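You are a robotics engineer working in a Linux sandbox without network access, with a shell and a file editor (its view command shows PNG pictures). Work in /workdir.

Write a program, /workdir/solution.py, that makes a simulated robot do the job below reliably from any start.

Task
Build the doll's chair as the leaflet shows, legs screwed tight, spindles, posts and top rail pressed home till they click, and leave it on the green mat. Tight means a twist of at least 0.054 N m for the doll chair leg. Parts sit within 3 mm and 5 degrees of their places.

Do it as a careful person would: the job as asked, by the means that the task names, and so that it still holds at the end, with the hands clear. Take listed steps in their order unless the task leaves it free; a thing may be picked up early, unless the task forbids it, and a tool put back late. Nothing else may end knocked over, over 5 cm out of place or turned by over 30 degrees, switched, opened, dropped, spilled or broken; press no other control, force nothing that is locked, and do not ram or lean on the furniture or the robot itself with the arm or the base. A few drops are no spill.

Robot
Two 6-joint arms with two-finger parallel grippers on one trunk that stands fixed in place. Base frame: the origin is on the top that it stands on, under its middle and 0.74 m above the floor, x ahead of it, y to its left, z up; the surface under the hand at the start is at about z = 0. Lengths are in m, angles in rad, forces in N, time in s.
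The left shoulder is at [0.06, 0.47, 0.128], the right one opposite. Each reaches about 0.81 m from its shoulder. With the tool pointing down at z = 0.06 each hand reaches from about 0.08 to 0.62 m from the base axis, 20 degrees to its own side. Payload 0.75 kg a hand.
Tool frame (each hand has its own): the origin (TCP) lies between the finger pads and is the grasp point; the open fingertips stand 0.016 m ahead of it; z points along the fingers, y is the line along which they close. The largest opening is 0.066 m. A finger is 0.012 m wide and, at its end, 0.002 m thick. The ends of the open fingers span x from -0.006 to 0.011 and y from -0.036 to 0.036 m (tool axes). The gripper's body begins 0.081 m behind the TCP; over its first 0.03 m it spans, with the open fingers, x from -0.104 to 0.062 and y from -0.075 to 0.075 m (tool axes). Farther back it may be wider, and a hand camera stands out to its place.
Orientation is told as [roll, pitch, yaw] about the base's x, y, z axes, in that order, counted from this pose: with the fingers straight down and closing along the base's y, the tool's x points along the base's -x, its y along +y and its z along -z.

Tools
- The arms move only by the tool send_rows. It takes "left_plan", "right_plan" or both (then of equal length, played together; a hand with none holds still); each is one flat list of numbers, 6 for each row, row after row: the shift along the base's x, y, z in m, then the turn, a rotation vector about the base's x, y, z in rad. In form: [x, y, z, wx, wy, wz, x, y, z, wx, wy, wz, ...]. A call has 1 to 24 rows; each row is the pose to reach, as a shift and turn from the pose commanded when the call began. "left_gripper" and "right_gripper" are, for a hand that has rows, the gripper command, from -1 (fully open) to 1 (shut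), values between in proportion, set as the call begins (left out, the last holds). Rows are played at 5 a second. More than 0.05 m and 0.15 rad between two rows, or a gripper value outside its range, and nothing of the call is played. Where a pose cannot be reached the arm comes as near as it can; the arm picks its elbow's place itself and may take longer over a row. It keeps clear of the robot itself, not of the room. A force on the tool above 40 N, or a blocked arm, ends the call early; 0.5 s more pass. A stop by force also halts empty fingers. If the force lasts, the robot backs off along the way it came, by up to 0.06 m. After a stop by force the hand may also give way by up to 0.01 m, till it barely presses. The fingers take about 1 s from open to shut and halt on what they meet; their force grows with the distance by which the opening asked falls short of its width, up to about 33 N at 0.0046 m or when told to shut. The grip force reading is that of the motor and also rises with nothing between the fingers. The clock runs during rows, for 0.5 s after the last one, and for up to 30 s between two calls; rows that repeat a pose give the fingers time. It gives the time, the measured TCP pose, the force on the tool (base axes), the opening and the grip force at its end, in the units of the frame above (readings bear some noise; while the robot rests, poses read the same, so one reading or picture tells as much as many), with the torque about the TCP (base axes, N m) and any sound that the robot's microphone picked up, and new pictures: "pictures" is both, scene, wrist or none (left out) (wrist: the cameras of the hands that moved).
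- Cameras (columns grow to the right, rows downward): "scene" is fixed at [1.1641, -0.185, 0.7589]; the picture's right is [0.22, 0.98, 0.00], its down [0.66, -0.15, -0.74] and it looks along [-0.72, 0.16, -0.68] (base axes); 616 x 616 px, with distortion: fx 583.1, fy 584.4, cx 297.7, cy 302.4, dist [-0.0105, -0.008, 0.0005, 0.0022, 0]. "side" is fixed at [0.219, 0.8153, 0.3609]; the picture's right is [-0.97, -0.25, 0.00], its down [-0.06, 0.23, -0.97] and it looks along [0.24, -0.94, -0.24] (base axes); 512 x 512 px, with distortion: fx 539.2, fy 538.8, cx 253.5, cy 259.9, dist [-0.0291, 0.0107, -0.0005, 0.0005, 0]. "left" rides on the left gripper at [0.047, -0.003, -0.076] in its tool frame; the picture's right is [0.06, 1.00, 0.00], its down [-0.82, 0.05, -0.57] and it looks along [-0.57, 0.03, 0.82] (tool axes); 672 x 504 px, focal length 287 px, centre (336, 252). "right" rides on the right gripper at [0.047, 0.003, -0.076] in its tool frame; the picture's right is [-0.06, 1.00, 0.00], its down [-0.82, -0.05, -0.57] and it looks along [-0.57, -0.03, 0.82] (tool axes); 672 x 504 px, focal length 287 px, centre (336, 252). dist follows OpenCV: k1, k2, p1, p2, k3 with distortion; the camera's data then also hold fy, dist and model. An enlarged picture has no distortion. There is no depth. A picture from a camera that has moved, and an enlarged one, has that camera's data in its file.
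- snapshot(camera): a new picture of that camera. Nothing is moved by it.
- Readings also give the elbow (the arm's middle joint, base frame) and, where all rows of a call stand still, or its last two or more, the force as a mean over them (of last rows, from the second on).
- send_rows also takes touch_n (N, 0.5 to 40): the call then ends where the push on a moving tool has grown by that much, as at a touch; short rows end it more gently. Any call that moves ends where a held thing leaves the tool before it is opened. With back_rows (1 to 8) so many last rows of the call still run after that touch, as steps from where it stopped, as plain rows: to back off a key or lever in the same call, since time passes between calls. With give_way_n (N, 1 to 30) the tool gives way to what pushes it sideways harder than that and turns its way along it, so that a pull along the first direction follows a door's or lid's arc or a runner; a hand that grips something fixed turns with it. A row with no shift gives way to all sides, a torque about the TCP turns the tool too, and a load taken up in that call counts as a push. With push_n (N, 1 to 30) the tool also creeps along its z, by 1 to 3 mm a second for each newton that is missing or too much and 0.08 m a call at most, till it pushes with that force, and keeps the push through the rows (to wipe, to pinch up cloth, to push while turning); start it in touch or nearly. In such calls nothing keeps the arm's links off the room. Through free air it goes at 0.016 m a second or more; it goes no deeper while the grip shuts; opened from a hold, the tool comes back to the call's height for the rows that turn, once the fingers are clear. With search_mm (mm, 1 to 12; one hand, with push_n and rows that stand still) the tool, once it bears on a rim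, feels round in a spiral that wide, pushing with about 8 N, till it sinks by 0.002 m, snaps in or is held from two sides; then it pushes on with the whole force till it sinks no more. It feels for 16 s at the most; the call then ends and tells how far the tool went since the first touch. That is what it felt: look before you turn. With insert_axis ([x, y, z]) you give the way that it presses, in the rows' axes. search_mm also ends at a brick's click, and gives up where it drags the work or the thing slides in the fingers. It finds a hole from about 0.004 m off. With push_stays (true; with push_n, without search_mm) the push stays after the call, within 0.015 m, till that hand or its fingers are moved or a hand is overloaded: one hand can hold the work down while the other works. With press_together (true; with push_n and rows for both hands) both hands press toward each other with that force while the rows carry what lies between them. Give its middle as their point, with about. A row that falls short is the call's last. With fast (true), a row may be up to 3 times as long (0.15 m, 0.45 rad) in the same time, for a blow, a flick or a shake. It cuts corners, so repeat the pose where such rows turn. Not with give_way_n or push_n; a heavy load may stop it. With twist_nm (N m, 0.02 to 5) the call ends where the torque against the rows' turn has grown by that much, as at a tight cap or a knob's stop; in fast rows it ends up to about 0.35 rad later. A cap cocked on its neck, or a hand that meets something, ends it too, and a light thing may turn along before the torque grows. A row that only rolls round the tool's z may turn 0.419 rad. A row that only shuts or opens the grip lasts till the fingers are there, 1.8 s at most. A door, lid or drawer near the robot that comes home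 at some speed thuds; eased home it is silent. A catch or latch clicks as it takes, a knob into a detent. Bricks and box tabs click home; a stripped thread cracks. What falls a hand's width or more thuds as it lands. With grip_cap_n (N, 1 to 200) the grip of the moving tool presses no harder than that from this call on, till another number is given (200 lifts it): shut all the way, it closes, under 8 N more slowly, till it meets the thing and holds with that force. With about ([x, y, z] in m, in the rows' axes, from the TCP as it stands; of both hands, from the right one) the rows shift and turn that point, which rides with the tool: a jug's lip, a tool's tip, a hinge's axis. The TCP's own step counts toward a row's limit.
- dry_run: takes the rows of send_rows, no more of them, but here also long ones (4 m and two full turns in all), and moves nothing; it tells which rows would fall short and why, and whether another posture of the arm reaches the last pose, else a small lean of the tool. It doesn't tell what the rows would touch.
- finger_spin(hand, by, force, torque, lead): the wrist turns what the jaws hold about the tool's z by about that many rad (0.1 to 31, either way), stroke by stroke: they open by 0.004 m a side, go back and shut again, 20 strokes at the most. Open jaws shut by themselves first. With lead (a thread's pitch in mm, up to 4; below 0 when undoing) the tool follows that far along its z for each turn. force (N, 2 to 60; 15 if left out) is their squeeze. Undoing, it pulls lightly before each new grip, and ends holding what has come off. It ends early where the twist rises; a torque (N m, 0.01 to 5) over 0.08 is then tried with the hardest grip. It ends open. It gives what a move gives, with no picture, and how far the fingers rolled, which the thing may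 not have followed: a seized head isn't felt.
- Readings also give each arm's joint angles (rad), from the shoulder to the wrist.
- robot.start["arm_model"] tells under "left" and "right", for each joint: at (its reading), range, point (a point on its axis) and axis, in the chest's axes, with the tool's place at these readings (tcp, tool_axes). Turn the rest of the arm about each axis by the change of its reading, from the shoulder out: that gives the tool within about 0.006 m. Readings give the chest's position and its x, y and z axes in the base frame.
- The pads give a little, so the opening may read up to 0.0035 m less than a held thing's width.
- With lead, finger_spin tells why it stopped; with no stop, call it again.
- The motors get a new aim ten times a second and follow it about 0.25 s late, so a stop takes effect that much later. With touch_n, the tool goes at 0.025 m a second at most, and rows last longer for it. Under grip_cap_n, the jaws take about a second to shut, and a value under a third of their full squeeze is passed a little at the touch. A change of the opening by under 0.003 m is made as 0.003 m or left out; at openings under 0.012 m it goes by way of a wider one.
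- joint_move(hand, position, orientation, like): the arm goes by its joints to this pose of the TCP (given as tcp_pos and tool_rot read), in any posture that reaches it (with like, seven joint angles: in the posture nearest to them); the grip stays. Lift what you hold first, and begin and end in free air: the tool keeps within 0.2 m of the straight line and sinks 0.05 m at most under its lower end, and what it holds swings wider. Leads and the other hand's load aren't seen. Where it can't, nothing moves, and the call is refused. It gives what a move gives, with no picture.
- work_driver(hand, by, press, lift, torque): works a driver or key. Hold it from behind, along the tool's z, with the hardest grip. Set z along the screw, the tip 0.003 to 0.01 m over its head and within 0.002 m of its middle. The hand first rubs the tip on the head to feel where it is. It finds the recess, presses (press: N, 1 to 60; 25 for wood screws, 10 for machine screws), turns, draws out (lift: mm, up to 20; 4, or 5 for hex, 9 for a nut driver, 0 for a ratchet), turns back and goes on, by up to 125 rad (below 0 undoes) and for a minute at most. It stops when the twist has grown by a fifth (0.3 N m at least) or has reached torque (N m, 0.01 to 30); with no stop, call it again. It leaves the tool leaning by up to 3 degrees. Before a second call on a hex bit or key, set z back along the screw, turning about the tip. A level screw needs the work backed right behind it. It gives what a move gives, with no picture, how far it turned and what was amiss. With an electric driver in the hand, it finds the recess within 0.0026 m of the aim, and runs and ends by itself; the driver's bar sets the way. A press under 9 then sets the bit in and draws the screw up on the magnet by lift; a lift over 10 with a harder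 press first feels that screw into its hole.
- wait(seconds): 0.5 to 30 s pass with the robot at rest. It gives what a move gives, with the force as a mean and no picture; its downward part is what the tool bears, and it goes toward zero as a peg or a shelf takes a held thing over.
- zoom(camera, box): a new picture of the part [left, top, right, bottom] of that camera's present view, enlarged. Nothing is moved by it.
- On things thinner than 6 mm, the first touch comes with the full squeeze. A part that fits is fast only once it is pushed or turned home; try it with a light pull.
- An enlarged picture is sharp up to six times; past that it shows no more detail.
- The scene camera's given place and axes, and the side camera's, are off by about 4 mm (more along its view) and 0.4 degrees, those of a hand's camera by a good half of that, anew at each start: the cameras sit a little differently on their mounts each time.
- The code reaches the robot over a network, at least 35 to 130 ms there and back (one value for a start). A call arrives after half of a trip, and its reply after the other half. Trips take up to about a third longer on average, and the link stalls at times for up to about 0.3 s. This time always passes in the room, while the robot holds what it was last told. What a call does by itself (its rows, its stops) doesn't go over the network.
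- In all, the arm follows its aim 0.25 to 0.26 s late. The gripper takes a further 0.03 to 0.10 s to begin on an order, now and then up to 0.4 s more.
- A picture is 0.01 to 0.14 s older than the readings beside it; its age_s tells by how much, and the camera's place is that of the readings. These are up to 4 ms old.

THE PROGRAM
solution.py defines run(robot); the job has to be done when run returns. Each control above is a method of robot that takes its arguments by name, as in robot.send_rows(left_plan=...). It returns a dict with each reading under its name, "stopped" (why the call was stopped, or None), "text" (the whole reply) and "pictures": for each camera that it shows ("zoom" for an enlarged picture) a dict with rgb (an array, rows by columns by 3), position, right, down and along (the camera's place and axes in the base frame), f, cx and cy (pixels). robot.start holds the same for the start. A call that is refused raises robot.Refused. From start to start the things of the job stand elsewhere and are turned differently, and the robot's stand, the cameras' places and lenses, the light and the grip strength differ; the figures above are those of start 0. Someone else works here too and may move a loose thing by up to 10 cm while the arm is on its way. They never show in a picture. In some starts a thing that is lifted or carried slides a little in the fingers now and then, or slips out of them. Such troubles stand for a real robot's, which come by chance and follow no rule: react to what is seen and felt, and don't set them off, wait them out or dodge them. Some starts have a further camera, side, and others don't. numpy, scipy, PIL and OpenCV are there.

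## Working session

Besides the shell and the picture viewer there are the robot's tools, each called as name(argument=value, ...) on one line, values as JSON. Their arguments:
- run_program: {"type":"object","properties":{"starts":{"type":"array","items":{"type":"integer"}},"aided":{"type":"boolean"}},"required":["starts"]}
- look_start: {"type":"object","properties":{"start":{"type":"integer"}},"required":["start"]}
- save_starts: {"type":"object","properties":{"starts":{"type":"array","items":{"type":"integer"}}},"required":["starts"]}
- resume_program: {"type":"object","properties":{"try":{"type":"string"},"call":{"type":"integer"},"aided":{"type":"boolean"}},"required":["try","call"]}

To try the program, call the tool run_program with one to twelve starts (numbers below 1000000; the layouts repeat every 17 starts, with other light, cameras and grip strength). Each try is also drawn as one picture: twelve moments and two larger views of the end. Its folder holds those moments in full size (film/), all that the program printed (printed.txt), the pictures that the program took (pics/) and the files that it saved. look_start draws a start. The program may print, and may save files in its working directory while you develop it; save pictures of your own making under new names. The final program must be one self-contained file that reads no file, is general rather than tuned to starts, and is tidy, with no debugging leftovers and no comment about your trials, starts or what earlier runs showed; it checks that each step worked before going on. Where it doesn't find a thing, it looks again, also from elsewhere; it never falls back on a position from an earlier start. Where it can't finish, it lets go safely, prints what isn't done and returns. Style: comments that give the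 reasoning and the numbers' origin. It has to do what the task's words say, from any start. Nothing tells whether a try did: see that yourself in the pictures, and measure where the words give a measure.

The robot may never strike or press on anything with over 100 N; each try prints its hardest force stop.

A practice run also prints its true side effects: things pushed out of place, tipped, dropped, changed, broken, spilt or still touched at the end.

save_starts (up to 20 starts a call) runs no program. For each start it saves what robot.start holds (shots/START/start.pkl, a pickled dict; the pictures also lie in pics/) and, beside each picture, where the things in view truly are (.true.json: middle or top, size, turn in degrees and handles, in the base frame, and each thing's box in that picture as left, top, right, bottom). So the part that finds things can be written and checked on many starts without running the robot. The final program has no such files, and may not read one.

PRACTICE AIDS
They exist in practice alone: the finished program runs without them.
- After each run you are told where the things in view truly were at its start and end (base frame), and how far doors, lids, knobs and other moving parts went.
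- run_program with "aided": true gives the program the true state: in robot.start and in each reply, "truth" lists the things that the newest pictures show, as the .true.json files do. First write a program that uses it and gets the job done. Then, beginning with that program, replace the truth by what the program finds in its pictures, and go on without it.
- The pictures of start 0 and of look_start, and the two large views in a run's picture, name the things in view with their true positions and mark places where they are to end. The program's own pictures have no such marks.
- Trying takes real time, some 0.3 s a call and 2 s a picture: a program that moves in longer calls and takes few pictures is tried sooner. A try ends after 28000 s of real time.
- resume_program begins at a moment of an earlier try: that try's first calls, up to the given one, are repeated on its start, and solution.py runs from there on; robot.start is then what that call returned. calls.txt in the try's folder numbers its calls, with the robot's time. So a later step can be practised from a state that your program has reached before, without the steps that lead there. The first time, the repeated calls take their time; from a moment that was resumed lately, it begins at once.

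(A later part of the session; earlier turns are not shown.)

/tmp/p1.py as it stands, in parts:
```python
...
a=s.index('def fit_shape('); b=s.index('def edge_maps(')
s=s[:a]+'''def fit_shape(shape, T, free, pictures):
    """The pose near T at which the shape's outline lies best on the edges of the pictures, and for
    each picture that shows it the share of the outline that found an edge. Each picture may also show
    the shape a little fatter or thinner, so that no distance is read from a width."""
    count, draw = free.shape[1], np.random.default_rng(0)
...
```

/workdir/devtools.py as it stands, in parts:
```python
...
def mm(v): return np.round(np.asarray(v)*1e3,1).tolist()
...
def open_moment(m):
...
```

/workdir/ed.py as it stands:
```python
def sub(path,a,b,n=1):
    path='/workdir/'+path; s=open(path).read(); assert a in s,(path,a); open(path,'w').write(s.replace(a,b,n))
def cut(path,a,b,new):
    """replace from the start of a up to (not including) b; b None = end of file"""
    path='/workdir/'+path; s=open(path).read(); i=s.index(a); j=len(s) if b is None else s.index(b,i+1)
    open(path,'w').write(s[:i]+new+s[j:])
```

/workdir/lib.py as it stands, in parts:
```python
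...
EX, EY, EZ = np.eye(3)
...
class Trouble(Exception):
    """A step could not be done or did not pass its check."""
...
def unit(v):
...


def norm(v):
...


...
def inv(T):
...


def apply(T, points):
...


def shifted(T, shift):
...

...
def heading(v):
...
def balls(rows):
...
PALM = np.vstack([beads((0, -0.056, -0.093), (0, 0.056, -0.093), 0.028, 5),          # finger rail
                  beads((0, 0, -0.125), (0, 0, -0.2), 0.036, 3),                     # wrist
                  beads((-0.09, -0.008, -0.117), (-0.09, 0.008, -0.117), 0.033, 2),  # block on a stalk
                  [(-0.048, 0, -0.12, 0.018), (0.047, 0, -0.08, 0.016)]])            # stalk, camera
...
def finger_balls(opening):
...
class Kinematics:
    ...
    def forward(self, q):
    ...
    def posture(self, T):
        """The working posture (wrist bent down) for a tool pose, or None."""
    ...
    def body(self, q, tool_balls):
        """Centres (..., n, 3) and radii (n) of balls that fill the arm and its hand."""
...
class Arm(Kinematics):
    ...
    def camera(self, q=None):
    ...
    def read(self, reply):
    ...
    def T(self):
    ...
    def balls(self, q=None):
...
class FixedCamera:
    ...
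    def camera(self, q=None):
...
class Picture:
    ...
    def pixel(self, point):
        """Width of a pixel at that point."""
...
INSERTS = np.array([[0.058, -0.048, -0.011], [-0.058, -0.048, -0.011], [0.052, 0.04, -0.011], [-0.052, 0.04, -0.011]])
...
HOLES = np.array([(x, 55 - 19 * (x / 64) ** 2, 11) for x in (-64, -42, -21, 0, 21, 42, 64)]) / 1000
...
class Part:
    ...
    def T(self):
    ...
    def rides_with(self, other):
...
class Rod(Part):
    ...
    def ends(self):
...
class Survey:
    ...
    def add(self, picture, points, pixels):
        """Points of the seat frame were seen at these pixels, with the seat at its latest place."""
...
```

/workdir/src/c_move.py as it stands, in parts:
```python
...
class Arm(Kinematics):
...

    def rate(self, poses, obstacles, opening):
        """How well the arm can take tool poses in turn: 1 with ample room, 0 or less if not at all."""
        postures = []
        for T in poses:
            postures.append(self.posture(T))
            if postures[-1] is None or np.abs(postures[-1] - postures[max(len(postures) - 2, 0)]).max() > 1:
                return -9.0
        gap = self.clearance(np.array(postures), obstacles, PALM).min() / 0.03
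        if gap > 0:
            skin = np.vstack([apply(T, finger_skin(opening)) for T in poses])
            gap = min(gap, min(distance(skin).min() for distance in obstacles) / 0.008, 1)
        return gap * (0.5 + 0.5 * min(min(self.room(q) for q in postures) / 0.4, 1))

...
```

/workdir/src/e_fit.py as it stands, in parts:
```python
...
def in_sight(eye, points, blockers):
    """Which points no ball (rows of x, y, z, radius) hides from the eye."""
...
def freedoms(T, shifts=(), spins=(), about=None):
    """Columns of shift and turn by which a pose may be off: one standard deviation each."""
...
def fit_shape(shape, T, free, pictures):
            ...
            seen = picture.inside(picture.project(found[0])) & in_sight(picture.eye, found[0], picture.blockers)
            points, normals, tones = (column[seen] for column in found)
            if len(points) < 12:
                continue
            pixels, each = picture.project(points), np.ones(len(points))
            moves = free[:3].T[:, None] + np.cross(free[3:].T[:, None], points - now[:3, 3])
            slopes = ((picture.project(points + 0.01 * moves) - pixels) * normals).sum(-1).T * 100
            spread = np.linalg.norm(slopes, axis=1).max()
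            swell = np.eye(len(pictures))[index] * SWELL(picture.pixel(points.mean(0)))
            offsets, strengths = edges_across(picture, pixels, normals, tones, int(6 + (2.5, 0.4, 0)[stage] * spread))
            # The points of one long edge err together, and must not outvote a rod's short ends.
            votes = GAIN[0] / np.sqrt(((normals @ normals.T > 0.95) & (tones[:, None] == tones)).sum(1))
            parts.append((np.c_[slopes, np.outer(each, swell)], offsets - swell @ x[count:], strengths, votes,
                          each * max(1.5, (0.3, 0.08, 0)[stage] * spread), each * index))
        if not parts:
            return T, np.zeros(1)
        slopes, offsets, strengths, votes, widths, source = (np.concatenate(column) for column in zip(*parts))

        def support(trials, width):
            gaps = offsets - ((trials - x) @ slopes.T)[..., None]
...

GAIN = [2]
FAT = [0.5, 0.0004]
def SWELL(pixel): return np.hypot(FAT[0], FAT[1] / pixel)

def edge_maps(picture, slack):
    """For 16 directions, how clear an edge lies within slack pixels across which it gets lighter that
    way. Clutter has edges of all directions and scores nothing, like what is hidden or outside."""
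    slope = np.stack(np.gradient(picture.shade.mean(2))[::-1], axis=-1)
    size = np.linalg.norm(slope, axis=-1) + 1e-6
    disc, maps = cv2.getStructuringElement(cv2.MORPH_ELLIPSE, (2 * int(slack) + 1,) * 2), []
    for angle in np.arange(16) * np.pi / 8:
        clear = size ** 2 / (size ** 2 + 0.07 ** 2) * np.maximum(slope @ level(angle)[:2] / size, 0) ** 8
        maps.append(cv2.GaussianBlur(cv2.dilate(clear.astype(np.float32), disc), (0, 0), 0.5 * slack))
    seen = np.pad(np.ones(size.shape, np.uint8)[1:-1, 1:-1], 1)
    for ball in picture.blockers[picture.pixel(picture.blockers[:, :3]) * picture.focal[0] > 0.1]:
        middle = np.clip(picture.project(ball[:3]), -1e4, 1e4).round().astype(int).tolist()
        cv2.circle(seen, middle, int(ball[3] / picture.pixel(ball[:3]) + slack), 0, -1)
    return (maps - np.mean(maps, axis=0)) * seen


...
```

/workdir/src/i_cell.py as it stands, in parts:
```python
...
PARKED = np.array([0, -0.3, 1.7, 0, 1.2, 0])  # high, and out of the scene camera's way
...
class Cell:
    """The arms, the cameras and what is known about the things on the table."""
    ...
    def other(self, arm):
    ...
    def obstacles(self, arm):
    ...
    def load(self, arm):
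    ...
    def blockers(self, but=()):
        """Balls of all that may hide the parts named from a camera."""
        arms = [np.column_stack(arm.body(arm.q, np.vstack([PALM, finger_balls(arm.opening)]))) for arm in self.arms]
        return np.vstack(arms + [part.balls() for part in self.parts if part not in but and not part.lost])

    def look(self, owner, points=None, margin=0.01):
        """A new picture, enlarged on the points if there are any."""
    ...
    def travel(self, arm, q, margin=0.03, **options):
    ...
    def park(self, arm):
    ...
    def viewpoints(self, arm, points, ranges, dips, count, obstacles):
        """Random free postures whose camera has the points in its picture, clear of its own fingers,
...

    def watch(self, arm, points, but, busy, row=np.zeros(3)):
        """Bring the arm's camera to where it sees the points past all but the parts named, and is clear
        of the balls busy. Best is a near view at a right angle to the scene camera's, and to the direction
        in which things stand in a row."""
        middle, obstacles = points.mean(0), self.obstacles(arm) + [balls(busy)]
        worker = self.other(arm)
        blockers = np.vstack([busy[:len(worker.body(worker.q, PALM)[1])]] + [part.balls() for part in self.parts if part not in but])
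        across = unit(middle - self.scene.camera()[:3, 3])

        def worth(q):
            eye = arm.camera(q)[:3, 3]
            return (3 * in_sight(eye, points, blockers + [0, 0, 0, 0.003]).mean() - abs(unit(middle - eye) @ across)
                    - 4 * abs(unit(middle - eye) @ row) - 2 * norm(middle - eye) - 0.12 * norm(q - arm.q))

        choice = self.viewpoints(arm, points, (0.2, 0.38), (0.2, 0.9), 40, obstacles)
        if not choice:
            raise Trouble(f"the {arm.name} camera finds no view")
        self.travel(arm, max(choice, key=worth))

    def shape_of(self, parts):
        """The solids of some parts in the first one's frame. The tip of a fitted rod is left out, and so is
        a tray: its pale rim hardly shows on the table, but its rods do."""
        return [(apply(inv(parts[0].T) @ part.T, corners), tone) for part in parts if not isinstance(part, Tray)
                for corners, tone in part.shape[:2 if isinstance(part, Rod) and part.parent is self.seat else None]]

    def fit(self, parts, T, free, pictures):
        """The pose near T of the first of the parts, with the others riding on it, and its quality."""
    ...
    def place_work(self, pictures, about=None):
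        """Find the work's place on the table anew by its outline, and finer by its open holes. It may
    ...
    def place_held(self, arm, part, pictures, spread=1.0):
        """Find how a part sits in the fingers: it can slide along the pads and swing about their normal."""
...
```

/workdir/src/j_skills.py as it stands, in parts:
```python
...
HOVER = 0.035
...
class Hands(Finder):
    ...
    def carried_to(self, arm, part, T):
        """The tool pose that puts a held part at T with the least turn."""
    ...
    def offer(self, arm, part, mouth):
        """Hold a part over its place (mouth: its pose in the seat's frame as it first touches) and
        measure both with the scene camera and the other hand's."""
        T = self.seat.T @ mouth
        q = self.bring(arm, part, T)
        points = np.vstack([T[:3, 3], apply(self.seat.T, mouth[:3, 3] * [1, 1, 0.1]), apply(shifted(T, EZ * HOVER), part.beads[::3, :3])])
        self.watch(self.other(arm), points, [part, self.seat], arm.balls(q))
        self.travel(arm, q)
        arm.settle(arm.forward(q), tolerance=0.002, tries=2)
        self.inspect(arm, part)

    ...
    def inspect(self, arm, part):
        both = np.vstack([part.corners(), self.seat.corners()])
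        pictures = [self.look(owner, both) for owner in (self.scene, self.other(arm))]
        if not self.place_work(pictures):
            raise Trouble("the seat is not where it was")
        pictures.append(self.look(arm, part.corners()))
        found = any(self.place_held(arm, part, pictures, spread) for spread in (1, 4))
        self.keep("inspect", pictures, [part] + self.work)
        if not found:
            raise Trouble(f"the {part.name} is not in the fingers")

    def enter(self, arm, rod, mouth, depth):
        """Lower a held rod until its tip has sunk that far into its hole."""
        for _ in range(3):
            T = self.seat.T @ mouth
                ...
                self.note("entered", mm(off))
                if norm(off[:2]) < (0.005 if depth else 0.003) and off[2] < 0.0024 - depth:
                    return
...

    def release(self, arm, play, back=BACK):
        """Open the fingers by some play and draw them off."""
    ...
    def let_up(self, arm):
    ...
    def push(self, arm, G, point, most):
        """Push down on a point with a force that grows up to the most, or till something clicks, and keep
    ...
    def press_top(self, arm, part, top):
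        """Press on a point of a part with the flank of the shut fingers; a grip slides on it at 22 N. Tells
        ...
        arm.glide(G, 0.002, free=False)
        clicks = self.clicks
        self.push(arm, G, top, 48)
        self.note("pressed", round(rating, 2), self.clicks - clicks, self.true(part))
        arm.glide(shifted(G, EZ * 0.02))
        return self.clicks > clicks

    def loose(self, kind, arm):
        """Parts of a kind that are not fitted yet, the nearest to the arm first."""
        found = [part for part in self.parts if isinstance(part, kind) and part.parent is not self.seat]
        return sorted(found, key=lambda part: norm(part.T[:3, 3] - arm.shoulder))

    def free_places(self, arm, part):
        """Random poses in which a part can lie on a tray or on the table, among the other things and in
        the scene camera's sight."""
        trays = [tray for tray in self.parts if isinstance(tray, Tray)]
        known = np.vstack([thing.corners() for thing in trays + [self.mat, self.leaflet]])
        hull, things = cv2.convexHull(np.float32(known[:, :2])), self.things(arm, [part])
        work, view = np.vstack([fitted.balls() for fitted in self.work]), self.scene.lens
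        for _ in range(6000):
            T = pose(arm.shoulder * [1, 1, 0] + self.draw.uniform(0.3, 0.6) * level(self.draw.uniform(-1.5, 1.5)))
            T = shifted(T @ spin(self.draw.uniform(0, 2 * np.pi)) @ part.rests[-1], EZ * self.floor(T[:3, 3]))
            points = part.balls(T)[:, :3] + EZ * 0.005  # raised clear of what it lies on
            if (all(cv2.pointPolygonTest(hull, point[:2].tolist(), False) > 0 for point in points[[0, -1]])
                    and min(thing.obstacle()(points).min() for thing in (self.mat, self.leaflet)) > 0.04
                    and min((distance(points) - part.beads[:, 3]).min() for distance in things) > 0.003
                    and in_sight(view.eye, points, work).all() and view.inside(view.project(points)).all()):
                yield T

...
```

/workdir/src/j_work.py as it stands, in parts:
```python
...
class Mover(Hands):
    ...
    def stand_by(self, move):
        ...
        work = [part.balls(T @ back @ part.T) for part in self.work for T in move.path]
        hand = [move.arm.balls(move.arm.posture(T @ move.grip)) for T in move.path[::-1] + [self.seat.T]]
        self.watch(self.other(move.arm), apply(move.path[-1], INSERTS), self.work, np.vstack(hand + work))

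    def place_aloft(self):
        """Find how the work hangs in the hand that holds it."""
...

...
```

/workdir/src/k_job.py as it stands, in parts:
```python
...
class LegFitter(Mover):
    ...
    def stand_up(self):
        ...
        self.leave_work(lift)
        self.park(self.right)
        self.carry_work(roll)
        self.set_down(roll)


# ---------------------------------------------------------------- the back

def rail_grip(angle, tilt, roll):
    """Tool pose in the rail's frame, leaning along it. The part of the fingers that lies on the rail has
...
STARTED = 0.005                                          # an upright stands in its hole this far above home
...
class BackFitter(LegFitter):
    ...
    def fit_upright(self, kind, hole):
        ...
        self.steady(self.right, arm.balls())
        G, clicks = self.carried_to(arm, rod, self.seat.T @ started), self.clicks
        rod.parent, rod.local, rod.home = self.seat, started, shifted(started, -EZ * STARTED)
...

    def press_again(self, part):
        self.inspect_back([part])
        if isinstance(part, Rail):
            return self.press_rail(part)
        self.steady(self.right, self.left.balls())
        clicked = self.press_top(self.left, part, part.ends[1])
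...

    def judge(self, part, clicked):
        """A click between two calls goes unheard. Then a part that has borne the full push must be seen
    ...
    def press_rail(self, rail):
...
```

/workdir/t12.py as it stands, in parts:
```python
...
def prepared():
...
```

```bash
cd /workdir; cat build.py; grep -n -A200 'TROUBLE' runs/040_start18/notes.txt | cut -c1-210 | grep -v '>>' | head -90
```

```text
import sys,glob
files=sorted(glob.glob('/workdir/src/[a-y]_*.py'))
extra=sys.argv[1:]
txt=''.join(open(f).read() for f in files+extra)
open('/workdir/solution.py','w').write(txt)
open('/workdir/lib.py','w').write(''.join(open(f).read() for f in files))
306:[873 1285s] !! TROUBLE the spindle is not in its place ['<lambda>:2275', 'fit_upright:2088', 'judge:2105', 'inspect_back:2125']
307-[876 1285s] == freeing the hands
308-[881 1293s] == looking how things stand
309-[887 1302s] match mat scene [-0.5, -0.5, 0.0, 0.0, 0.0, 0.5] [0.88]
310-[888 1302s] match rail scene [-0.0, -0.0, 0.0, 0.0, 0.0, -0.2] [0.75]
311-[889 1302s] match tray scene [0.0, 0.0, 0.0, 0.0, 0.0, 0.0] [0.]
312-[890 1302s] seek spindle scene [384.4, 65.3, -681.3] [0.42]
313-[891 1302s] match spindle scene [37.2, 68.1, -142.6, 108.4, 1650.9, -954.2] [0.31]
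314-[891 1302s] seek spindle scene [416.7, 44.5, -529.9] [0.41]
315-[892 1302s] match spindle scene [69.2, 47.4, -137.6, 107.6, 1650.8, -953.4] [0.33]
316-[892 1302s] seek spindle scene [487.3, -13.9, 2346.7] [0.41]
317-[893 1302s] match spindle scene [144.2, -14.8, -137.6, -1768.0, 147.3, 1431.1] [0.29]
318-[896 1311s] seek spindle right [370.8, -118.2, 529.9] [0.39]
319-[897 1311s] match spindle right [11.0, -124.0, -137.6, -809.2, 1346.4, -12.5] [0.64]
320-[897 1311s] == fitting a spindle
321-[898 1311s] match tray scene [0.0, 0.0, 0.0, 0.0, 0.0, 0.0] [0.]
322-[898 1311s] fetch spindle 0.57
323-[902 1321s] pick spindle [-0.8, -1.6, -0.4, 2.1, 0.5, -0.0] [0.61 0.67]
324-[911 1337s] work [0.1, -1.0, 0.0, 0.0, 0.0, -4.8] 0.7 0
325-[911 1337s] discs 4 [-0.3, -0.1, 2.8]
326-[912 1337s] held [1.0, 1.1, 0.5, -1.5, 2.1, -0.0] [0.57 0.74 0.51]
327-[914 1341s] above [-0.1, -0.0, 3.9]
328-[915 1343s] enter 0.1 [-0.2, 0.2, -0.1]
329-[917 1343s] work [0.3, 0.3, 0.0, 0.0, 0.0, -0.6] 0.72 0
330-[917 1343s] discs 4 [-0.5, 0.0, 1.0]
331-[918 1343s] held [0.3, -0.4, 0.3, 0.9, -4.2, 0.0] [0.42 0.75 0.53]
332-[918 1343s] entered [-0.1, -0.6, 0.1]
333-[918 1343s] hold 0.97 [396.3, -83.6, 152.0]
334-[922 1353s] held down [0.0, -0.1, -0.5]
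335-[923 1354s] push 3 [-0.3, 0.2, -1.8, 10.8, -5.4, -1.9] [ 1.5 -0.6  8.7]
336-[924 1354s] push 6 [-0.5, 0.5, -1.4, 8.8, -5.7, -5.1] [ 4.7 -2.9 11.6]
337-[925 1355s] push 9 [0.0, 0.8, -0.8, 5.3, -2.1, -2.1] [-1.5  0.  12.5]
338-[926 1356s] push 12 [0.7, 1.0, -0.6, 0.5, 4.4, -0.1] [-4.5  2.2 15. ]
339-[934 1366s] push 3 [0.6, -1.1, -0.4, -3.5, 2.4, 6.1] [10.7 -9.7  2.7]
340-[935 1367s] push 6 [0.6, -1.3, -0.4, -7.1, 7.3, -1.7] [10.4 -7.6  6.2]
341-[936 1368s] push 9 [1.4, -1.6, -0.3, -4.7, 3.9, -1.9] [ 2.4 -2.1  6.4]
342-[937 1369s] push 12 [1.3, -1.6, -0.3, -5.0, 3.6, -3.0] [-1.9  2.3  6.6]
343-[938 1370s] push 15 [0.6, -0.8, -0.4, -4.9, 6.7, -3.5] [-5.4  5.2  7.4]
344-[939 1370s] push 18 [-0.2, -0.3, -0.0, -4.3, 7.4, 2.7] [-5.4  4.5 11. ]
345-[940 1371s] push 21 [-0.1, -0.3, 0.1, -3.5, 6.7, 2.7] [ 1.9 -1.5 16.9]
346-[941 1372s] push 24 [-0.0, -0.3, 0.2, -3.5, 6.7, 2.7] [ 1.9 -1.8 19.1]
347-[942 1373s] push 27 [-0.1, -0.3, 0.6, -4.4, 5.8, 2.5] [ 3.9 -2.8 22.7]
348-[943 1374s] push 30 [-0.0, -0.3, 1.1, -6.3, 3.8, 0.9] [ 2.6 -1.1 23.5]
349-[944 1374s] push 33 [0.2, -0.4, 1.8, -6.6, 2.0, 0.6] [ 1.1 -1.4 27.7]
351-[945 1375s] push 36 [0.3, -0.2, 5.5, -10.0, -1.7, -0.5] [ 2.9 -2.  29.2]
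352-[947 1377s] pressed 0.5 1 None
353-[949 1381s] == fitting a spindle
354-[950 1381s] match tray scene [-0.0, -0.0, 0.0, 0.0, 0.0, -0.2] [0.78]
355-[950 1381s] match post scene [0.0, 0.0, 0.0, 0.0, 0.0, 0.0] [0.78]
356-[950 1381s] match spindle scene [0.0, 0.0, 0.0, 0.0, 0.0, 0.0] [0.81]
357-[950 1381s] match post scene [-0.0, 0.0, 0.0, 0.0, 0.0, 0.0] [0.76]
358-[950 1381s] fetch spindle 0.59
359-[953 1385s] pick spindle [-1.3, -1.5, 0.2, 0.8, 1.3, -0.0] [0.85]
360-[965 1409s] work [-0.3, -0.9, 0.0, 0.0, 0.0, -4.0] 0.69 0
361-[965 1409s] discs 5 [0.2, 0.8, 8.1]
362-[966 1409s] held [1.3, 1.8, 0.4, 2.5, -0.3, -0.0] [0.47 0.7  0.47]
363-[969 1414s] above [-0.3, -0.3, 3.7]
364-[970 1416s] enter -0.3 [-0.6, -0.4, 0.3]
365-[972 1416s] work [-0.2, -0.7, 0.0, 0.0, 0.0, -8.2] 0.71 0
366-[972 1416s] discs 3 [0.0, 0.2, 4.4]
367-[973 1416s] held [0.9, -0.3, -0.8, 5.3, -1.4, 0.0] [0.48 0.73 0.6 ]
368-[973 1416s] entered [0.1, -0.3, -0.5]
369-[973 1416s] hold 0.97 [396.0, -84.3, 152.0]
370-[979 1429s] held down [-0.5, -0.6, -0.8]
371-[980 1430s] push 3 [-0.3, 1.0, -1.8, 0.9, -5.4, -1.0] [2.4 0.  7.4]
372-[981 1431s] push 6 [-0.3, 0.8, -0.7, 1.4, -5.1, -0.1] [ 5.2 -1.6 10.7]
373-[982 1432s] push 9 [-0.3, 1.0, 0.3, 0.9, -5.5, -4.2] [ 6.2 -3.8 14. ]
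374-[983 1432s] push 12 [-0.0, 1.1, 0.7, -0.5, -4.1, -2.2] [-0.8 -0.8 15.4]
375-[991 1443s] push 3 [0.6, -0.8, 0.2, -3.7, 8.3, 4.4] [11.4 -6.9  3. ]
376-[992 1444s] push 6 [0.3, -0.8, 0.3, -12.2, 2.1, -3.5] [-1.5  0.8 -1. ]
377-[993 1445s] push 9 [0.3, -0.5, 0.4, -2.8, 6.3, 1.2] [ 5.6 -3.9  6.2]
378-[994 1446s] push 12 [0.3, -1.0, 0.4, -6.7, 9.4, 0.1] [-6.3  3.2  3.1]
379-[995 1446s] push 15 [0.2, -1.1, 0.4, -6.7, 9.4, 0.1] [-2.3  1.4  6.7]
380-[996 1447s] push 18 [0.2, -0.8, 0.5, -6.5, 8.2, -0.0] [-2.6  1.2  9.4]
381-[997 1448s] push 21 [-0.2, -0.1, 0.5, -1.6, 6.1, -1.7] [-1.8  1.5 13.2]
382-[998 1449s] push 24 [-0.1, -0.3, 0.5, -0.7, 7.0, 1.5] [ 2.8 -2.1 18.6]
383-[999 1450s] push 27 [0.3, -0.4, 1.7, -4.0, 0.6, 2.2] [-3.7  2.9 18.6]
385-[1000 1450s] push 30 [-0.0, -0.3, 4.9, -11.2, -4.3, 1.6] [ 2.8 -1.3 20.9]
386-[1002 1452s] pressed 0.5 1 None
387-[1004 1456s] == fitting a spindle
388-[1004 1456s] restage left 0.0 0.0 False
389-[1004 1456s] restage right 0.0 0.0 False
390:[1004 1456s] !! TROUBLE no grip on the spindle ['<lambda>:2275', 'fit_upright:2078', 'fetch:1720']
391-[1007 1456s] == freeing the hands
392-[1012 1494s] == looking how things stand
393-[1018 1504s] match mat scene [-0.4, -0.3, 0.0, 0.0, 0.0, 0.8] [0.88]
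394-[1019 1504s] match rail scene [0.0, 0.0, 0.0, 0.0, 0.0, 0.0] [0.75]
395-[1021 1504s] match spindle scene [-0.6, -1.9, 0.0, 0.0, 0.0, -5.7] [0.05]
396-[1022 1504s] seek spindle scene [521.3, -208.6, 1059.8] [0.59]
397-[1023 1504s] match spindle scene [159.9, -88.9, 1.0, 0.0, 0.0, 521.0] [0.46]
```

```bash
cd /workdir; cat > /tmp/p2.py <<'EOF'
import sys; sys.path.insert(0,'/workdir')
from ed import *
cut('src/e_fit.py','GAIN = [2]','def edge_maps(','')
sub('src/e_fit.py','SWELL(picture.pixel(points.mean(0)))','np.hypot(0.5, 0.0004 / picture.pixel(points.mean(0)))  # blur, size')
sub('src/e_fit.py','GAIN[0] /','2 /')
cut('src/i_cell.py','    def watch(','    def shape_of(','''    def insight(self, eye, targets, hands):
        """What a camera at the eye can tell of the level place of some parts (each with its points), as
        information matrices. It tells nothing along its line of sight or of what is hidden, and little of
        what has something dark close behind it."""
        found = []
        for part, points in targets.items():
            others = np.vstack([hands] + [other.balls() for other in self.parts if not (other.rides_with(part) or other.lost)])
            seen = 0.3 * in_sight(eye, points, others) + 0.7 * in_sight(eye, points + 0.1 * unit(points - eye), others)
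            across = unit(np.cross(points.mean(0) - eye, EZ))[:2]
            found.append(seen.mean() * np.outer(across, across))
        return np.array(found)

    def watch(self, arm, targets, busy, known=0.0):
        """Bring the arm's camera, clear of the balls busy, to where it adds most to what the scene camera
        tells of some parts and what is known of them anyway. Gives what it adds."""
        hands = busy[:len(arm.body(arm.q, np.vstack([PALM, finger_balls(0)]))[1])]  # the other arm comes first
        known = known + self.insight(self.scene.camera()[:3, 3], targets, hands) * 0.7 + 0.02 * np.eye(2)
        points = np.vstack(list(targets.values()))

        def cost(q):
            eye = arm.camera(q)[:3, 3]
            doubt = np.sqrt(np.trace(np.linalg.inv(known + self.insight(eye, targets, hands)), axis1=1, axis2=2))
            return doubt.mean() + norm(points.mean(0) - eye) + 0.04 * norm(q - arm.q)

        choice = self.viewpoints(arm, points, (0.2, 0.38), (0.2, 0.9), 60, self.obstacles(arm) + [balls(busy)])
        if not choice:
            raise Trouble(f"the {arm.name} camera finds no view")
        self.travel(arm, min(choice, key=cost))
        return self.insight(arm.camera()[:3, 3], targets, hands)

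''')
EOF
python3 /tmp/p2.py; python3 build.py; cat > t16.py <<'EOF'
from t12 import *
import lib
def trav(s,arm,q,*a,**k): arm.q=q
Cell.travel=trav
out=[]
for ms in prepared():
    end=ms[-1]; hole=end['cell'].seat.T@end['mouth']
    m,c,pics=open_moment(ms[0]); a,p=m['arm'],m['part']; w=c.other(a)
    c.place_held(a,p,pics); e=norm(apply(inv(hole),(end['arm'].T@p.local)[:3,3])[:2])*1e3
    tg={p:np.vstack([p.balls()[:, :3],p.T[:3,3]-EZ*.035])}; busy=a.balls(); hands=busy[:len(a.body(a.q, np.vstack([PALM, finger_balls(0)]))[1])]
    y=a.T[:2,1]; known=2*np.outer(y,y); sc=c.insight(c.scene.camera()[:3,3],tg,hands)[0]*.7
    old=c.insight(w.camera()[:3,3],tg,hands)[0]
    t=time.time(); new=c.watch(w,tg,busy,known)[0]
    lam=lambda M:np.linalg.eigvalsh(known+M)[0]
    out.append((e,lam(sc),lam(sc+old),lam(sc+new),lam(new),np.degrees(heading(a.T[:3,2])),np.degrees(heading(p.T[:3,3]-w.camera()[:3,3])),time.time()-t,m['run'][-2:]+'/'+str(m['n'])+p.name))
for o in sorted(out,key=lambda o:o[2])[:25]: print(np.round(o[:-1],2),o[-1])
A=np.array([o[:-1] for o in out]); print(len(A)); print(np.percentile(A,[0,5,25,50,75],axis=0).round(2))
for lo,hi in((0,.2),(.2,.4),(.4,.6),(.6,3)):
    k=(A[:,2]>lo)&(A[:,2]<=hi); print(lo,hi,k.sum(),np.percentile(A[k,0],[50,90,100]).round(2))
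EOF
python3 t16.py
```

```text
[   1.82    0.02    0.02    0.66    0.64 -115.95  -14.54    0.13] 29/822spindle
[   0.87    0.      0.02    0.58    0.58 -115.45    0.05    0.09] 29/705spindle
[   0.8     0.02    0.02    0.84    0.8  -115.36   -9.98    0.13] 29/928spindle
[   1.23    0.01    0.03    0.96    0.96 -128.09  140.68    0.09] 18/709spindle
[   1.25    0.02    0.04    0.52    0.48 -115.72    5.43    0.14] 29/871spindle
[   1.55    0.      0.04    0.43    0.43 -105.95   11.03    0.13] 29/1044post
[   6.7     0.02    0.06    0.77    0.76 -128.18  124.47    0.15] 18/831spindle
[   0.21    0.01    0.15    0.78    0.77 -128.6   126.46    0.15] 18/778spindle
[  2.15   0.04   0.28   0.74   0.66 -14.71 -87.21   0.13] 31/94leg
[ 0.24  0.03  0.3   0.84  0.81 -4.12 83.71  0.16] 25/1011post
[  0.77   0.02   0.33   0.85   0.82 -17.04  79.84   0.13] 28/977post
[   0.64    0.26    0.33    0.93    0.61  -55.18 -125.01    0.13] 28/107leg
[  0.08   0.02   0.34   0.94   0.91 -16.69  79.26   0.14] 31/1012post
[   1.16    0.22    0.34    0.64    0.4  -119.37  113.14    0.12] 22/1010post
[   0.4     0.18    0.36    0.6     0.49  -52.35 -112.85    0.13] 29/104leg
[   1.4     0.36    0.36    1.27    0.89 -127.91  135.08    0.09] 24/717spindle
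[   0.67    0.37    0.38    1.23    0.78 -128.73  125.44    0.14] 22/846spindle
[   1.68    0.      0.38    0.63    0.61  -37.86 -106.86    0.14] 19/102leg
[  0.58   0.01   0.38   0.83   0.83 -26.46  73.17   0.13] 19/965post
[   1.19    0.33    0.39    1.26    0.95 -129.02  139.45    0.1 ] 22/689spindle
[  2.12   0.08   0.4    0.87   0.73 -28.74  75.9    0.15] 24/997post
[   0.26    0.39    0.45    1.23    0.77 -125.6   128.77    0.09] 31/711spindle
[   1.19    0.32    0.47    1.13    0.73 -128.38  123.4     0.13] 22/743spindle
[   2.36    0.25    0.47    1.08    0.82  -48.45 -132.8     0.15] 22/103leg
[   0.21    0.42    0.47    0.85    0.46 -113.33  119.92    0.12] 26/837spindle
70
[[   0.08    0.      0.02    0.43    0.09 -129.02 -132.8     0.09]
 [   0.17    0.      0.03    0.61    0.33 -128.64 -115.36    0.09]
 [   0.38    0.03    0.38    0.82    0.49 -126.12   -5.14    0.12]
 [   0.68    0.38    0.53    0.95    0.65 -115.6    93.29    0.13]
 [   1.17    0.52    0.65    1.16    0.79  -96.31  119.23    0.14]]
0 0.2 8 [1.24 3.28 6.7 ]
0.2 0.4 13 [0.77 2.04 2.15]
0.4 0.6 27 [0.51 1.03 2.36]
0.6 3 22 [0.78 1.34 2.84]
```

```bash
cd /workdir; sed -n 268,306p runs/040_start18/notes.txt | cut -c1-150; python3 - <<'EOF'
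import glob,re,numpy as np
Z=[]
for f in sorted(glob.glob('runs/040_*/notes.txt')):
    L=open(f).read().split('\n'); out=[]
    for i,l in enumerate(L):
        if 'held down' in l and i+4<len(L) and 'push 3 ' in L[i+1] and 'push 12' in L[i+4] and 'entered' in L[i-2]:
            z=[float(re.findall(r'-?\d+\.\d+',L[i+k])[2]) for k in (1,4)]; out.append('%.1f/%.1f'%tuple(z))
    print(f[5:16],' '.join(out))
EOF
```

```text
[811 1203s] push 18 [0.4, -0.4, 1.8, -7.6, 9.3, 0.4] [-0.3  1.3 12.2]
[812 1204s] push 21 [0.3, 0.6, 1.6, 0.3, -1.3, 0.0] [ 0.1 -0.5 15.2]
   >> 813 send_rows ['heard: snap']
[813 1205s] push 24 [-0.0, 1.0, 5.6, -1.6, -0.5, 3.7] [-1.3 -0.5 15.2]
[815 1207s] pressed 0.5 1 None
[817 1211s] == fitting a spindle
[818 1211s] match tray scene [-0.0, -0.0, 0.0, 0.0, 0.0, 0.3] [0.78]
[818 1211s] match spindle scene [0.0, 0.0, 0.0, 0.0, 0.0, 0.0] [0.78]
[818 1211s] match spindle scene [0.0, 0.0, 0.0, 0.0, 0.0, 0.0] [0.78]
[818 1211s] match post scene [-0.0, 0.0, 0.0, 0.0, 0.0, 0.0] [0.78]
[818 1211s] match spindle scene [0.0, 0.0, 0.0, 0.0, 0.0, 0.0] [0.81]
[818 1211s] match post scene [0.0, 0.0, 0.0, 0.0, 0.0, 0.0] [0.76]
[818 1211s] fetch spindle 0.59
[821 1216s] pick spindle [-0.3, -1.0, -1.2, 0.5, 0.3, 0.0] [0.71 0.77]
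[830 1231s] work [0.5, -0.1, 0.0, 0.0, 0.0, 0.5] 0.64 0
[830 1231s] discs 5 [-0.6, 0.3, 0.2]
[831 1231s] held [2.8, 7.2, -0.1, 20.1, -7.6, 0.1] [0.59 0.64 0.5 ]
[841 1244s] above [-0.3, -0.1, 4.2]
[842 1246s] enter 0.9 [-0.2, 0.2, -0.9]
[844 1246s] work [0.8, -0.4, 0.0, 0.0, 0.0, -19.6] 0.59 0
[844 1246s] discs 3 [-1.0, 0.6, 17.9]
[845 1246s] held [1.1, 2.5, -0.1, 26.1, -14.5, 0.1] [0.63 0.61 0.53]
[845 1246s] entered [2.2, 1.6, -1.0]
[845 1246s] hold 0.97 [396.3, -82.2, 152.0]
[850 1254s] held down [0.6, 0.5, -0.7]
[851 1255s] push 3 [-0.7, 0.1, -2.2, -4.7, -3.3, -5.6] [0.9 0.4 6.4]
[852 1256s] push 6 [-0.3, -0.1, -2.1, 0.7, -2.6, -1.5] [-3.7  3.1  9.2]
[853 1256s] push 9 [-0.3, -0.3, -2.1, 4.6, -5.1, 0.6] [-5.1  4.2 12.3]
[854 1257s] push 12 [-0.4, 0.0, -2.0, 2.8, -2.7, -3.4] [ 4.9 -2.6 17.1]
   >> 857 send_rows ['heard: thud, thud']
[862 1268s] push 3 [-0.3, -0.6, 3.5, -6.6, 0.1, -2.3] [ 9.3 -7.1  1.7]
[863 1269s] push 6 [-0.5, -1.2, 9.1, -17.1, 3.3, -1.4] [-0.8  0.7 -2.9]
[864 1270s] push 9 [-0.6, -1.4, 8.9, -17.1, 4.9, -0.2] [ 4.7 -4.1  1.7]
[865 1270s] push 12 [-0.5, -1.5, 13.6, -17.4, 7.3, -2.2] [ 5.1 -3.5  2.7]
[867 1272s] pressed 0.5 0 None
[873 1285s] work [0.4, -1.6, 0.0, 0.0, 0.0, -1.1] 0.6 0
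[873 1285s] discs 6 [-0.1, 0.9, 4.6]
[873 1285s] back spindle 5.7 [-8.0, 0.6] [0.15 0.07]
[873 1285s] !! TROUBLE the spindle is not in its place ['<lambda>:2275', 'fit_upright:2088', 'judge:2105', 'inspect_back:2125']
040_start18 -0.5/2.1 -1.8/1.1 -2.2/-2.0 -1.8/-0.6 -1.8/0.7
040_start19 -1.4/0.5 -1.6/1.7 -1.6/-0.2 -2.9/-1.3 -1.0/0.6 -1.7/0.7 -2.7/0.0
040_start22 -3.2/-0.2 -1.6/0.0 -1.1/0.6 -2.7/-0.0 -2.0/0.2 -1.6/0.5 -1.2/-0.2
040_start24 -1.9/-0.3 -1.4/0.4 -2.2/0.4 -1.4/0.4 -2.6/-0.3 -3.1/-0.9 -2.7/-0.1
040_start25 -2.3/0.3 -1.5/0.5 -2.7/-0.2 -1.4/0.4 -2.5/0.0 -1.9/0.7 -2.6/0.4
040_start26 -0.5/1.4 -2.2/0.0 -1.3/0.3 -0.7/0.5 -1.9/0.0 -0.5/2.4 -1.9/1.1
040_start28 -1.6/0.5 -2.7/-0.5 -1.8/0.6 -1.4/-0.0 -2.0/-0.3 -2.8/-0.3 -1.3/0.8
040_start29 -2.6/-1.2 -1.5/0.6 -2.2/0.0 -2.7/-0.2 -1.2/-0.3 -1.3/0.8 -1.2/0.7
040_start31 -1.1/0.8 -0.6/0.4 -2.3/0.4 -1.8/-0.2 -1.1/0.8 -2.1/0.3 -2.4/-0.8
```

```bash
cd /workdir; cat > /tmp/p3.py <<'EOF'
import sys; sys.path.insert(0,'/workdir')
from ed import *
cut('src/i_cell.py','    def watch(','    def shape_of(','''    def watch(self, arm, targets, stance, known=0.0, busy=()):
        """Bring the arm's camera to where it adds most to what the scene camera tells of some parts, and
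        to what is known anyway. The other arm will be in a stance, and needs more room for the balls busy.
        Gives what the camera adds."""
        worker, points = self.other(arm), np.vstack(list(targets.values()))
        hands, busy = worker.bare(stance), np.vstack([worker.balls(stance), *busy])
        known = known + 0.7 * self.insight(self.scene.camera()[:3, 3], targets, hands) + 0.02 * np.eye(2)

        def cost(q):
            eye = arm.camera(q)[:3, 3]
            doubt = np.trace(np.linalg.inv(known + self.insight(eye, targets, hands)), axis1=1, axis2=2)
            return np.sqrt(doubt).mean() + norm(points.mean(0) - eye) + 0.04 * norm(q - arm.q)

        choice = self.viewpoints(arm, points, (0.2, 0.38), (0.2, 0.9), 60, self.obstacles(arm) + [balls(busy)])
        if not choice:
            raise Trouble(f"the {arm.name} camera finds no view")
        self.travel(arm, min(choice, key=cost))
        return self.insight(arm.camera()[:3, 3], targets, hands)

''')
sub('src/i_cell.py','''        arms = [np.column_stack(arm.body(arm.q, np.vstack([PALM, finger_balls(arm.opening)]))) for arm in self.arms]
        return np.vstack(arms + [part.balls() for part in self.parts if part not in but and not part.lost])''','''        arms = [arm.bare(arm.q) for arm in self.arms]
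        return np.vstack(arms + [part.balls() for part in self.parts if part not in but and not part.lost])''')
sub('src/c_move.py','''    def rate(self,''','''    def bare(self, q):
        """The balls of the arm without its load."""
        return np.column_stack(self.body(q, np.vstack([PALM, finger_balls(self.opening)])))

    def rate(self,''')
cut('src/j_skills.py','''        points = np.vstack([T[:3, 3], apply(self.seat.T, mouth''','''        self.travel(arm, q)''','''        points = np.vstack([T[:3, 3], part.balls(shifted(T, EZ * HOVER))[:, :3]])
        across = arm.forward(q)[:2, 1]  # along this line the pads fix it
        self.watch(self.other(arm), {part: points}, q, 2 * np.outer(across, across))
''')
sub('src/j_skills.py','(0.005 if depth else 0.003)','(0.005 if depth else 0.002)')
cut('src/j_work.py','''        hand = [move.arm.balls(''','''    def place_aloft''','''        postures = [move.arm.posture(T @ move.grip) for T in [self.seat.T] + move.path]
        self.watch(self.other(move.arm), {self.seat: apply(move.path[-1], INSERTS)}, postures[-1],
                   busy=work + [move.arm.balls(q) for q in postures])

''')
cut('src/k_job.py','''        G, clicks = self.carried_to(arm, rod, self.seat.T @ started)''','''    def press_again''','''        clicks = self.clicks
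        self.start_upright(rod, started)
        self.release(arm, 0.005, inv(arm.T) @ shifted(arm.T, EZ * 0.045))
        clicked = self.clicks > clicks or self.press_top(arm, rod, rod.ends[1])
        self.let_up(self.right)
        self.judge(rod, clicked)

    def start_upright(self, rod, started):
        """Push a held upright in far enough to stand. Beside its hole it would fall when let go, so the
        cameras check its height. In doubt it counts as in: pulling it out would tip the chair."""
        arm, clicks = self.left, self.clicks
        G = self.carried_to(arm, rod, self.seat.T @ started)
        rod.parent, rod.local, rod.home = self.seat, started, shifted(started, -EZ * STARTED)
        for force in (12, 18):
            self.push(arm, G, G[:3, 3], force)
            if self.clicks > clicks:
                return
            pictures = [self.look(owner, rod.corners(), 0.02) for owner in (self.scene, *self.arms)]
            T, quality = self.fit([rod], rod.T, freedoms(rod.T, np.eye(3) * 0.003, np.eye(3) * 0.03), pictures)
            self.note("started", mm(T[:3, 3] - rod.T[:3, 3]), quality.round(2))
            self.keep("started", pictures, [rod], T)
            if T[2, 3] < rod.T[2, 3] + 0.0025 or np.sum(quality > 0.35) < 2:
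                return
        rod.parent, rod.local = arm, inv(arm.T) @ T
        raise Trouble(f"the {rod.name} stands beside its hole")

''')
cut('src/k_job.py','''        self.park(self.right)
        points = np.vstack([part.balls()''','''        if not self.place_work(pictures):
            raise Trouble("the chair is not''','''        self.park(self.right)
        targets = {part: part.balls()[:, :3] for part in parts}
        self.watch(self.right, targets, self.left.q, self.watch(self.left, targets, self.right.q))
        corners = np.vstack([part.corners() for part in parts + [self.seat]])
        pictures = [self.look(owner, corners) for owner in (self.scene, *self.arms)]
        self.keep("back", pictures, self.work)
        self.park(self.right)
''')
sub('src/k_job.py','''        if isinstance(part, Rail):
            return self.press_rail(part)''','''        if isinstance(part, Rail):
            self.park(self.left)
            return self.press_rail(part)''')
EOF
python3 /tmp/p3.py; python3 build.py; cat > t17.py <<'EOF'
from devtools import *
Cell.note=lambda *a:None
def trav(s,arm,q,*a,**k): arm.q=q
Cell.travel=trav
seen=set()
for m in pickle.load(open('view/ds040.pkl','rb')):
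    if m['kind']!='back' or m['run'] in seen: continue
    seen.add(m['run']); m,c,pics=open_moment(m)
    parts=[p for p in c.work if isinstance(p,(Spindle,Post))]; tg={p:p.balls()[:,:3] for p in parts}
    sc=.7*c.insight(c.scene.camera()[:3,3],tg,c.right.bare(PARKED)); old=c.insight(c.left.camera()[:3,3],tg,c.right.bare(PARKED))
    lam=lambda M:np.linalg.eigvalsh(M)[:,0].round(2)
    c.right.q=PARKED; t=time.time(); a=c.watch(c.left,tg,c.right.q); b=c.watch(c.right,tg,c.left.q,a)
    print(m['run'],lam(sc+old),lam(sc+a),lam(sc+a+b),[round(np.degrees(heading(apply(inv(c.seat.T),o.camera()[:3,3])-HOLES[3]))) for o in(c.scene,*c.arms)],round(time.time()-t,1))
EOF
python3 t17.py
```

```text
040_start19 [0.03 0.1  0.01 0.06 0.16 0.   0.  ] [0.39 0.31 0.34 0.44 0.53 0.28 0.21] [0.49 0.46 0.5  0.5  0.54 0.51 0.54] [-71, 45, -141] 0.9
040_start22 [0.19 0.25 0.36 0.29 0.07 0.04 0.45] [0.58 0.56 0.44 0.53 0.23 0.09 0.53] [0.58 0.56 0.58 0.55 0.37 0.17 0.59] [-36, 47, -143] 1.0
040_start24 [0.23 0.32 0.17 0.26 0.42 0.04 0.1 ] [0.61 0.54 0.58 0.55 0.56 0.09 0.45] [0.61 0.55 0.61 0.56 0.57 0.23 0.7 ] [-39, 48, -152] 1.0
040_start25 [0.12 0.17 0.09 0.05 0.02 0.03 0.23] [0.51 0.58 0.44 0.38 0.23 0.33 0.61] [0.59 0.61 0.6  0.63 0.72 0.69 0.62] [-57, 51, -142] 0.9
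040_start26 [0.09 0.06 0.05 0.07 0.04 0.04 0.1 ] [0.32 0.31 0.31 0.31 0.31 0.29 0.31] [0.53 0.34 0.42 0.47 0.86 0.59 0.58] [122, 48, -180] 0.9
040_start28 [0.07 0.15 0.27 0.2  0.05 0.11 0.33] [0.41 0.55 0.63 0.6  0.32 0.49 0.63] [0.67 0.62 0.64 0.61 0.73 0.64 0.69] [-43, 54, -131] 0.9
040_start29 [0.13 0.09 0.16 0.1  0.23 0.21 0.07] [0.28 0.25 0.3  0.25 0.33 0.35 0.22] [0.57 0.34 0.65 0.52 0.85 0.75 0.31] [51, 118, -151] 0.8
040_start31 [0.2  0.33 0.15 0.25 0.08 0.11 0.41] [0.62 0.44 0.58 0.57 0.44 0.52 0.54] [0.62 0.53 0.63 0.57 0.71 0.65 0.57] [-42, 46, -148] 0.9
```

```bash
cd /workdir; python3 t7.py '040_*' | cut -c1-330; grep -c TROUBLE runs/03[5-9]_*/notes.txt; cat runs/040_start18/../041_start32/printed.txt
```

```text
040_start18 | 709 held(a spindle) [3.6, 4.3, -0.2] [0.26, 0.61, 0.55]; 717 held(a spindle) [-1.9, -1.7, 2.0] [0.25, 0.57, 0.62]; 717 entered(a spindle) [-3.1, 0.4, -0.1]; 727 again(a spindle); 730 held(a spindle) [0.1, 0.9, -1.6] [0.24, 0.57, 0.6]; 789 held(a spindle) [-0.0, -0.3, 0.6] [0.14, 0.69, 0.61]; 831 held(a spindle) [2.
040_start19 | 110 work q 0.47; 683 held(a spindle) [-6.3, -4.5, 1.2] [0.78, 0.56, 0.6]; 1071 straighten [0.18]; 1084 straighten [0.48]; 1097 straighten [1.0]; 1117 straighten [0.47]; 1128 straighten [0.4]; 1141 straighten [0.68]; 1157 straighten [1.0]; 1180 straighten [0.3]; 1194 straighten [0.56]; 1204 straighten [1.0]
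040_start22 | 
040_start24 | 949 held(a spindle) [0.1, -0.3, 0.2] [0.59, 0.74, 0.26]; 1115 straighten [0.52]; 1167 again(the top rail)
040_start25 | 1114 straighten [0.38]; 1128 straighten [0.91]; 1140 straighten [0.39]; 1229 again(the top rail)
040_start26 | 737 held(a spindle) [0.2, -0.2, -0.9] [0.76, 0.57, 0.21]; 900 held(a spindle) [1.1, -1.2, -0.2] [0.72, 0.67, 0.23]; 1009 held(a post) [0.1, -1.2, 1.3] [0.29, 0.5, 0.6]; 1108 straighten [0.18]; 1120 straighten [0.31]; 1132 straighten [1.0]; 1149 straighten [0.53]; 1162 straighten [0.8]; 1183 straighten [0.26]; 1196 
040_start28 | 1084 straighten [1.0]; 1098 straighten [0.91]; 1114 straighten [0.98]; 1166 held(the top rail) [1.0, 0.6, 0.8] [0.68, 0.69, 0.23]; 1186 held(the top rail) [0.3, 0.1, -0.1] [0.7, 0.62, 0.24]
040_start29 | 1044 held(a post) [-1.6, -9.5, 1.8] [0.45, 0.63]; 1060 held(a post) [2.0, 3.8, 1.8] [0.48, 0.58]; 1060 entered(a post) [4.5, 2.2, 1.6]; 1064 held(a post) [-1.8, -3.7, -0.7] [0.47, 0.62]; 1070 again(a post); 1073 held(a post) [2.2, 7.2, 0.6] [0.5, 0.65]; 1073 entered(a post) [6.5, 4.0, 1.2]; 1084 again(a post); 1087
040_start31 | 1086 entered(a post) [-0.8, -1.8, 0.3]; 1123 straighten [1.0]; 1157 held(the top rail) [4.0, 2.3, 0.4] [0.6, 0.56, 0.47]; 1175 again(the top rail)
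runs/035_start0/notes.txt:0
runs/035_start13/notes.txt:0
runs/036_start1/notes.txt:0
runs/036_start12/notes.txt:4
runs/036_start14/notes.txt:1
runs/036_start15/notes.txt:0
runs/036_start16/notes.txt:1
runs/036_start17/notes.txt:2
runs/036_start2/notes.txt:1
runs/036_start27/notes.txt:8
runs/036_start5/notes.txt:0
runs/036_start6/notes.txt:0
runs/036_start8/notes.txt:0
runs/037_start14/notes.txt:0
runs/038_start14/notes.txt:0
runs/039_start0/notes.txt:0
runs/039_start1/notes.txt:0
runs/039_start10/notes.txt:0
runs/039_start16/notes.txt:0
runs/039_start3/notes.txt:0
runs/039_start6/notes.txt:0
The chair is built and stands on the mat.
```

```bash
cd /workdir; ls runs/040_start18 | grep -v '^s[0-9]' | tr '\n' ' ' | cut -c1-1500; python3 mont.py view/a.png 1 0.8 runs/040_start18/k0876_trouble.jpg
```

```text
calls.txt film film.png k0017_seek.jpg k0019_seek.jpg k0021_seek.jpg k0023_seek.jpg k0025_seek.jpg k0027_seek.jpg k0029_seek.jpg k0105_pick.jpg k0114_inspect.jpg k0124_inspect.jpg k0135_screw.jpg k0229_work.jpg k0239_aloft.jpg k0239_work.jpg k0246_work.jpg k0250_pick.jpg k0264_inspect.jpg k0275_inspect.jpg k0285_screw.jpg k0372_work.jpg k0384_aloft.jpg k0384_work.jpg k0391_work.jpg k0395_pick.jpg k0406_inspect.jpg k0412_inspect.jpg k0423_screw.jpg k0518_work.jpg k0528_aloft.jpg k0528_work.jpg k0535_work.jpg k0540_pick.jpg k0550_inspect.jpg k0569_inspect.jpg k0581_screw.jpg k0663_work.jpg k0673_aloft.jpg k0673_work.jpg k0686_aloft.jpg k0686_work.jpg k0692_work.jpg k0698_pick.jpg k0709_inspect.jpg k0717_inspect.jpg k0721_inspect.jpg k0730_inspect.jpg k0766_pick.jpg k0778_inspect.jpg k0789_inspect.jpg k0821_pick.jpg k0831_inspect.jpg k0845_inspect.jpg k0873_work.jpg k0876_trouble.jpg k0897_seek.jpg k0902_pick.jpg k0912_inspect.jpg k0918_inspect.jpg k0953_pick.jpg k0966_inspect.jpg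 k0973_inspect.jpg k1007_trouble.jpg k1023_seek.jpg k1026_trouble.jpg k1042_trouble.jpg k1058_trouble.jpg k1074_trouble.jpg k1090_pick.jpg k1094_trouble.jpg log.pkl notes.txt pics printed.txt solution.py x0873.pkl x1004.pkl x1023.pkl x1039.pkl x1055.pkl x1071.pkl x1091.pkl 
```

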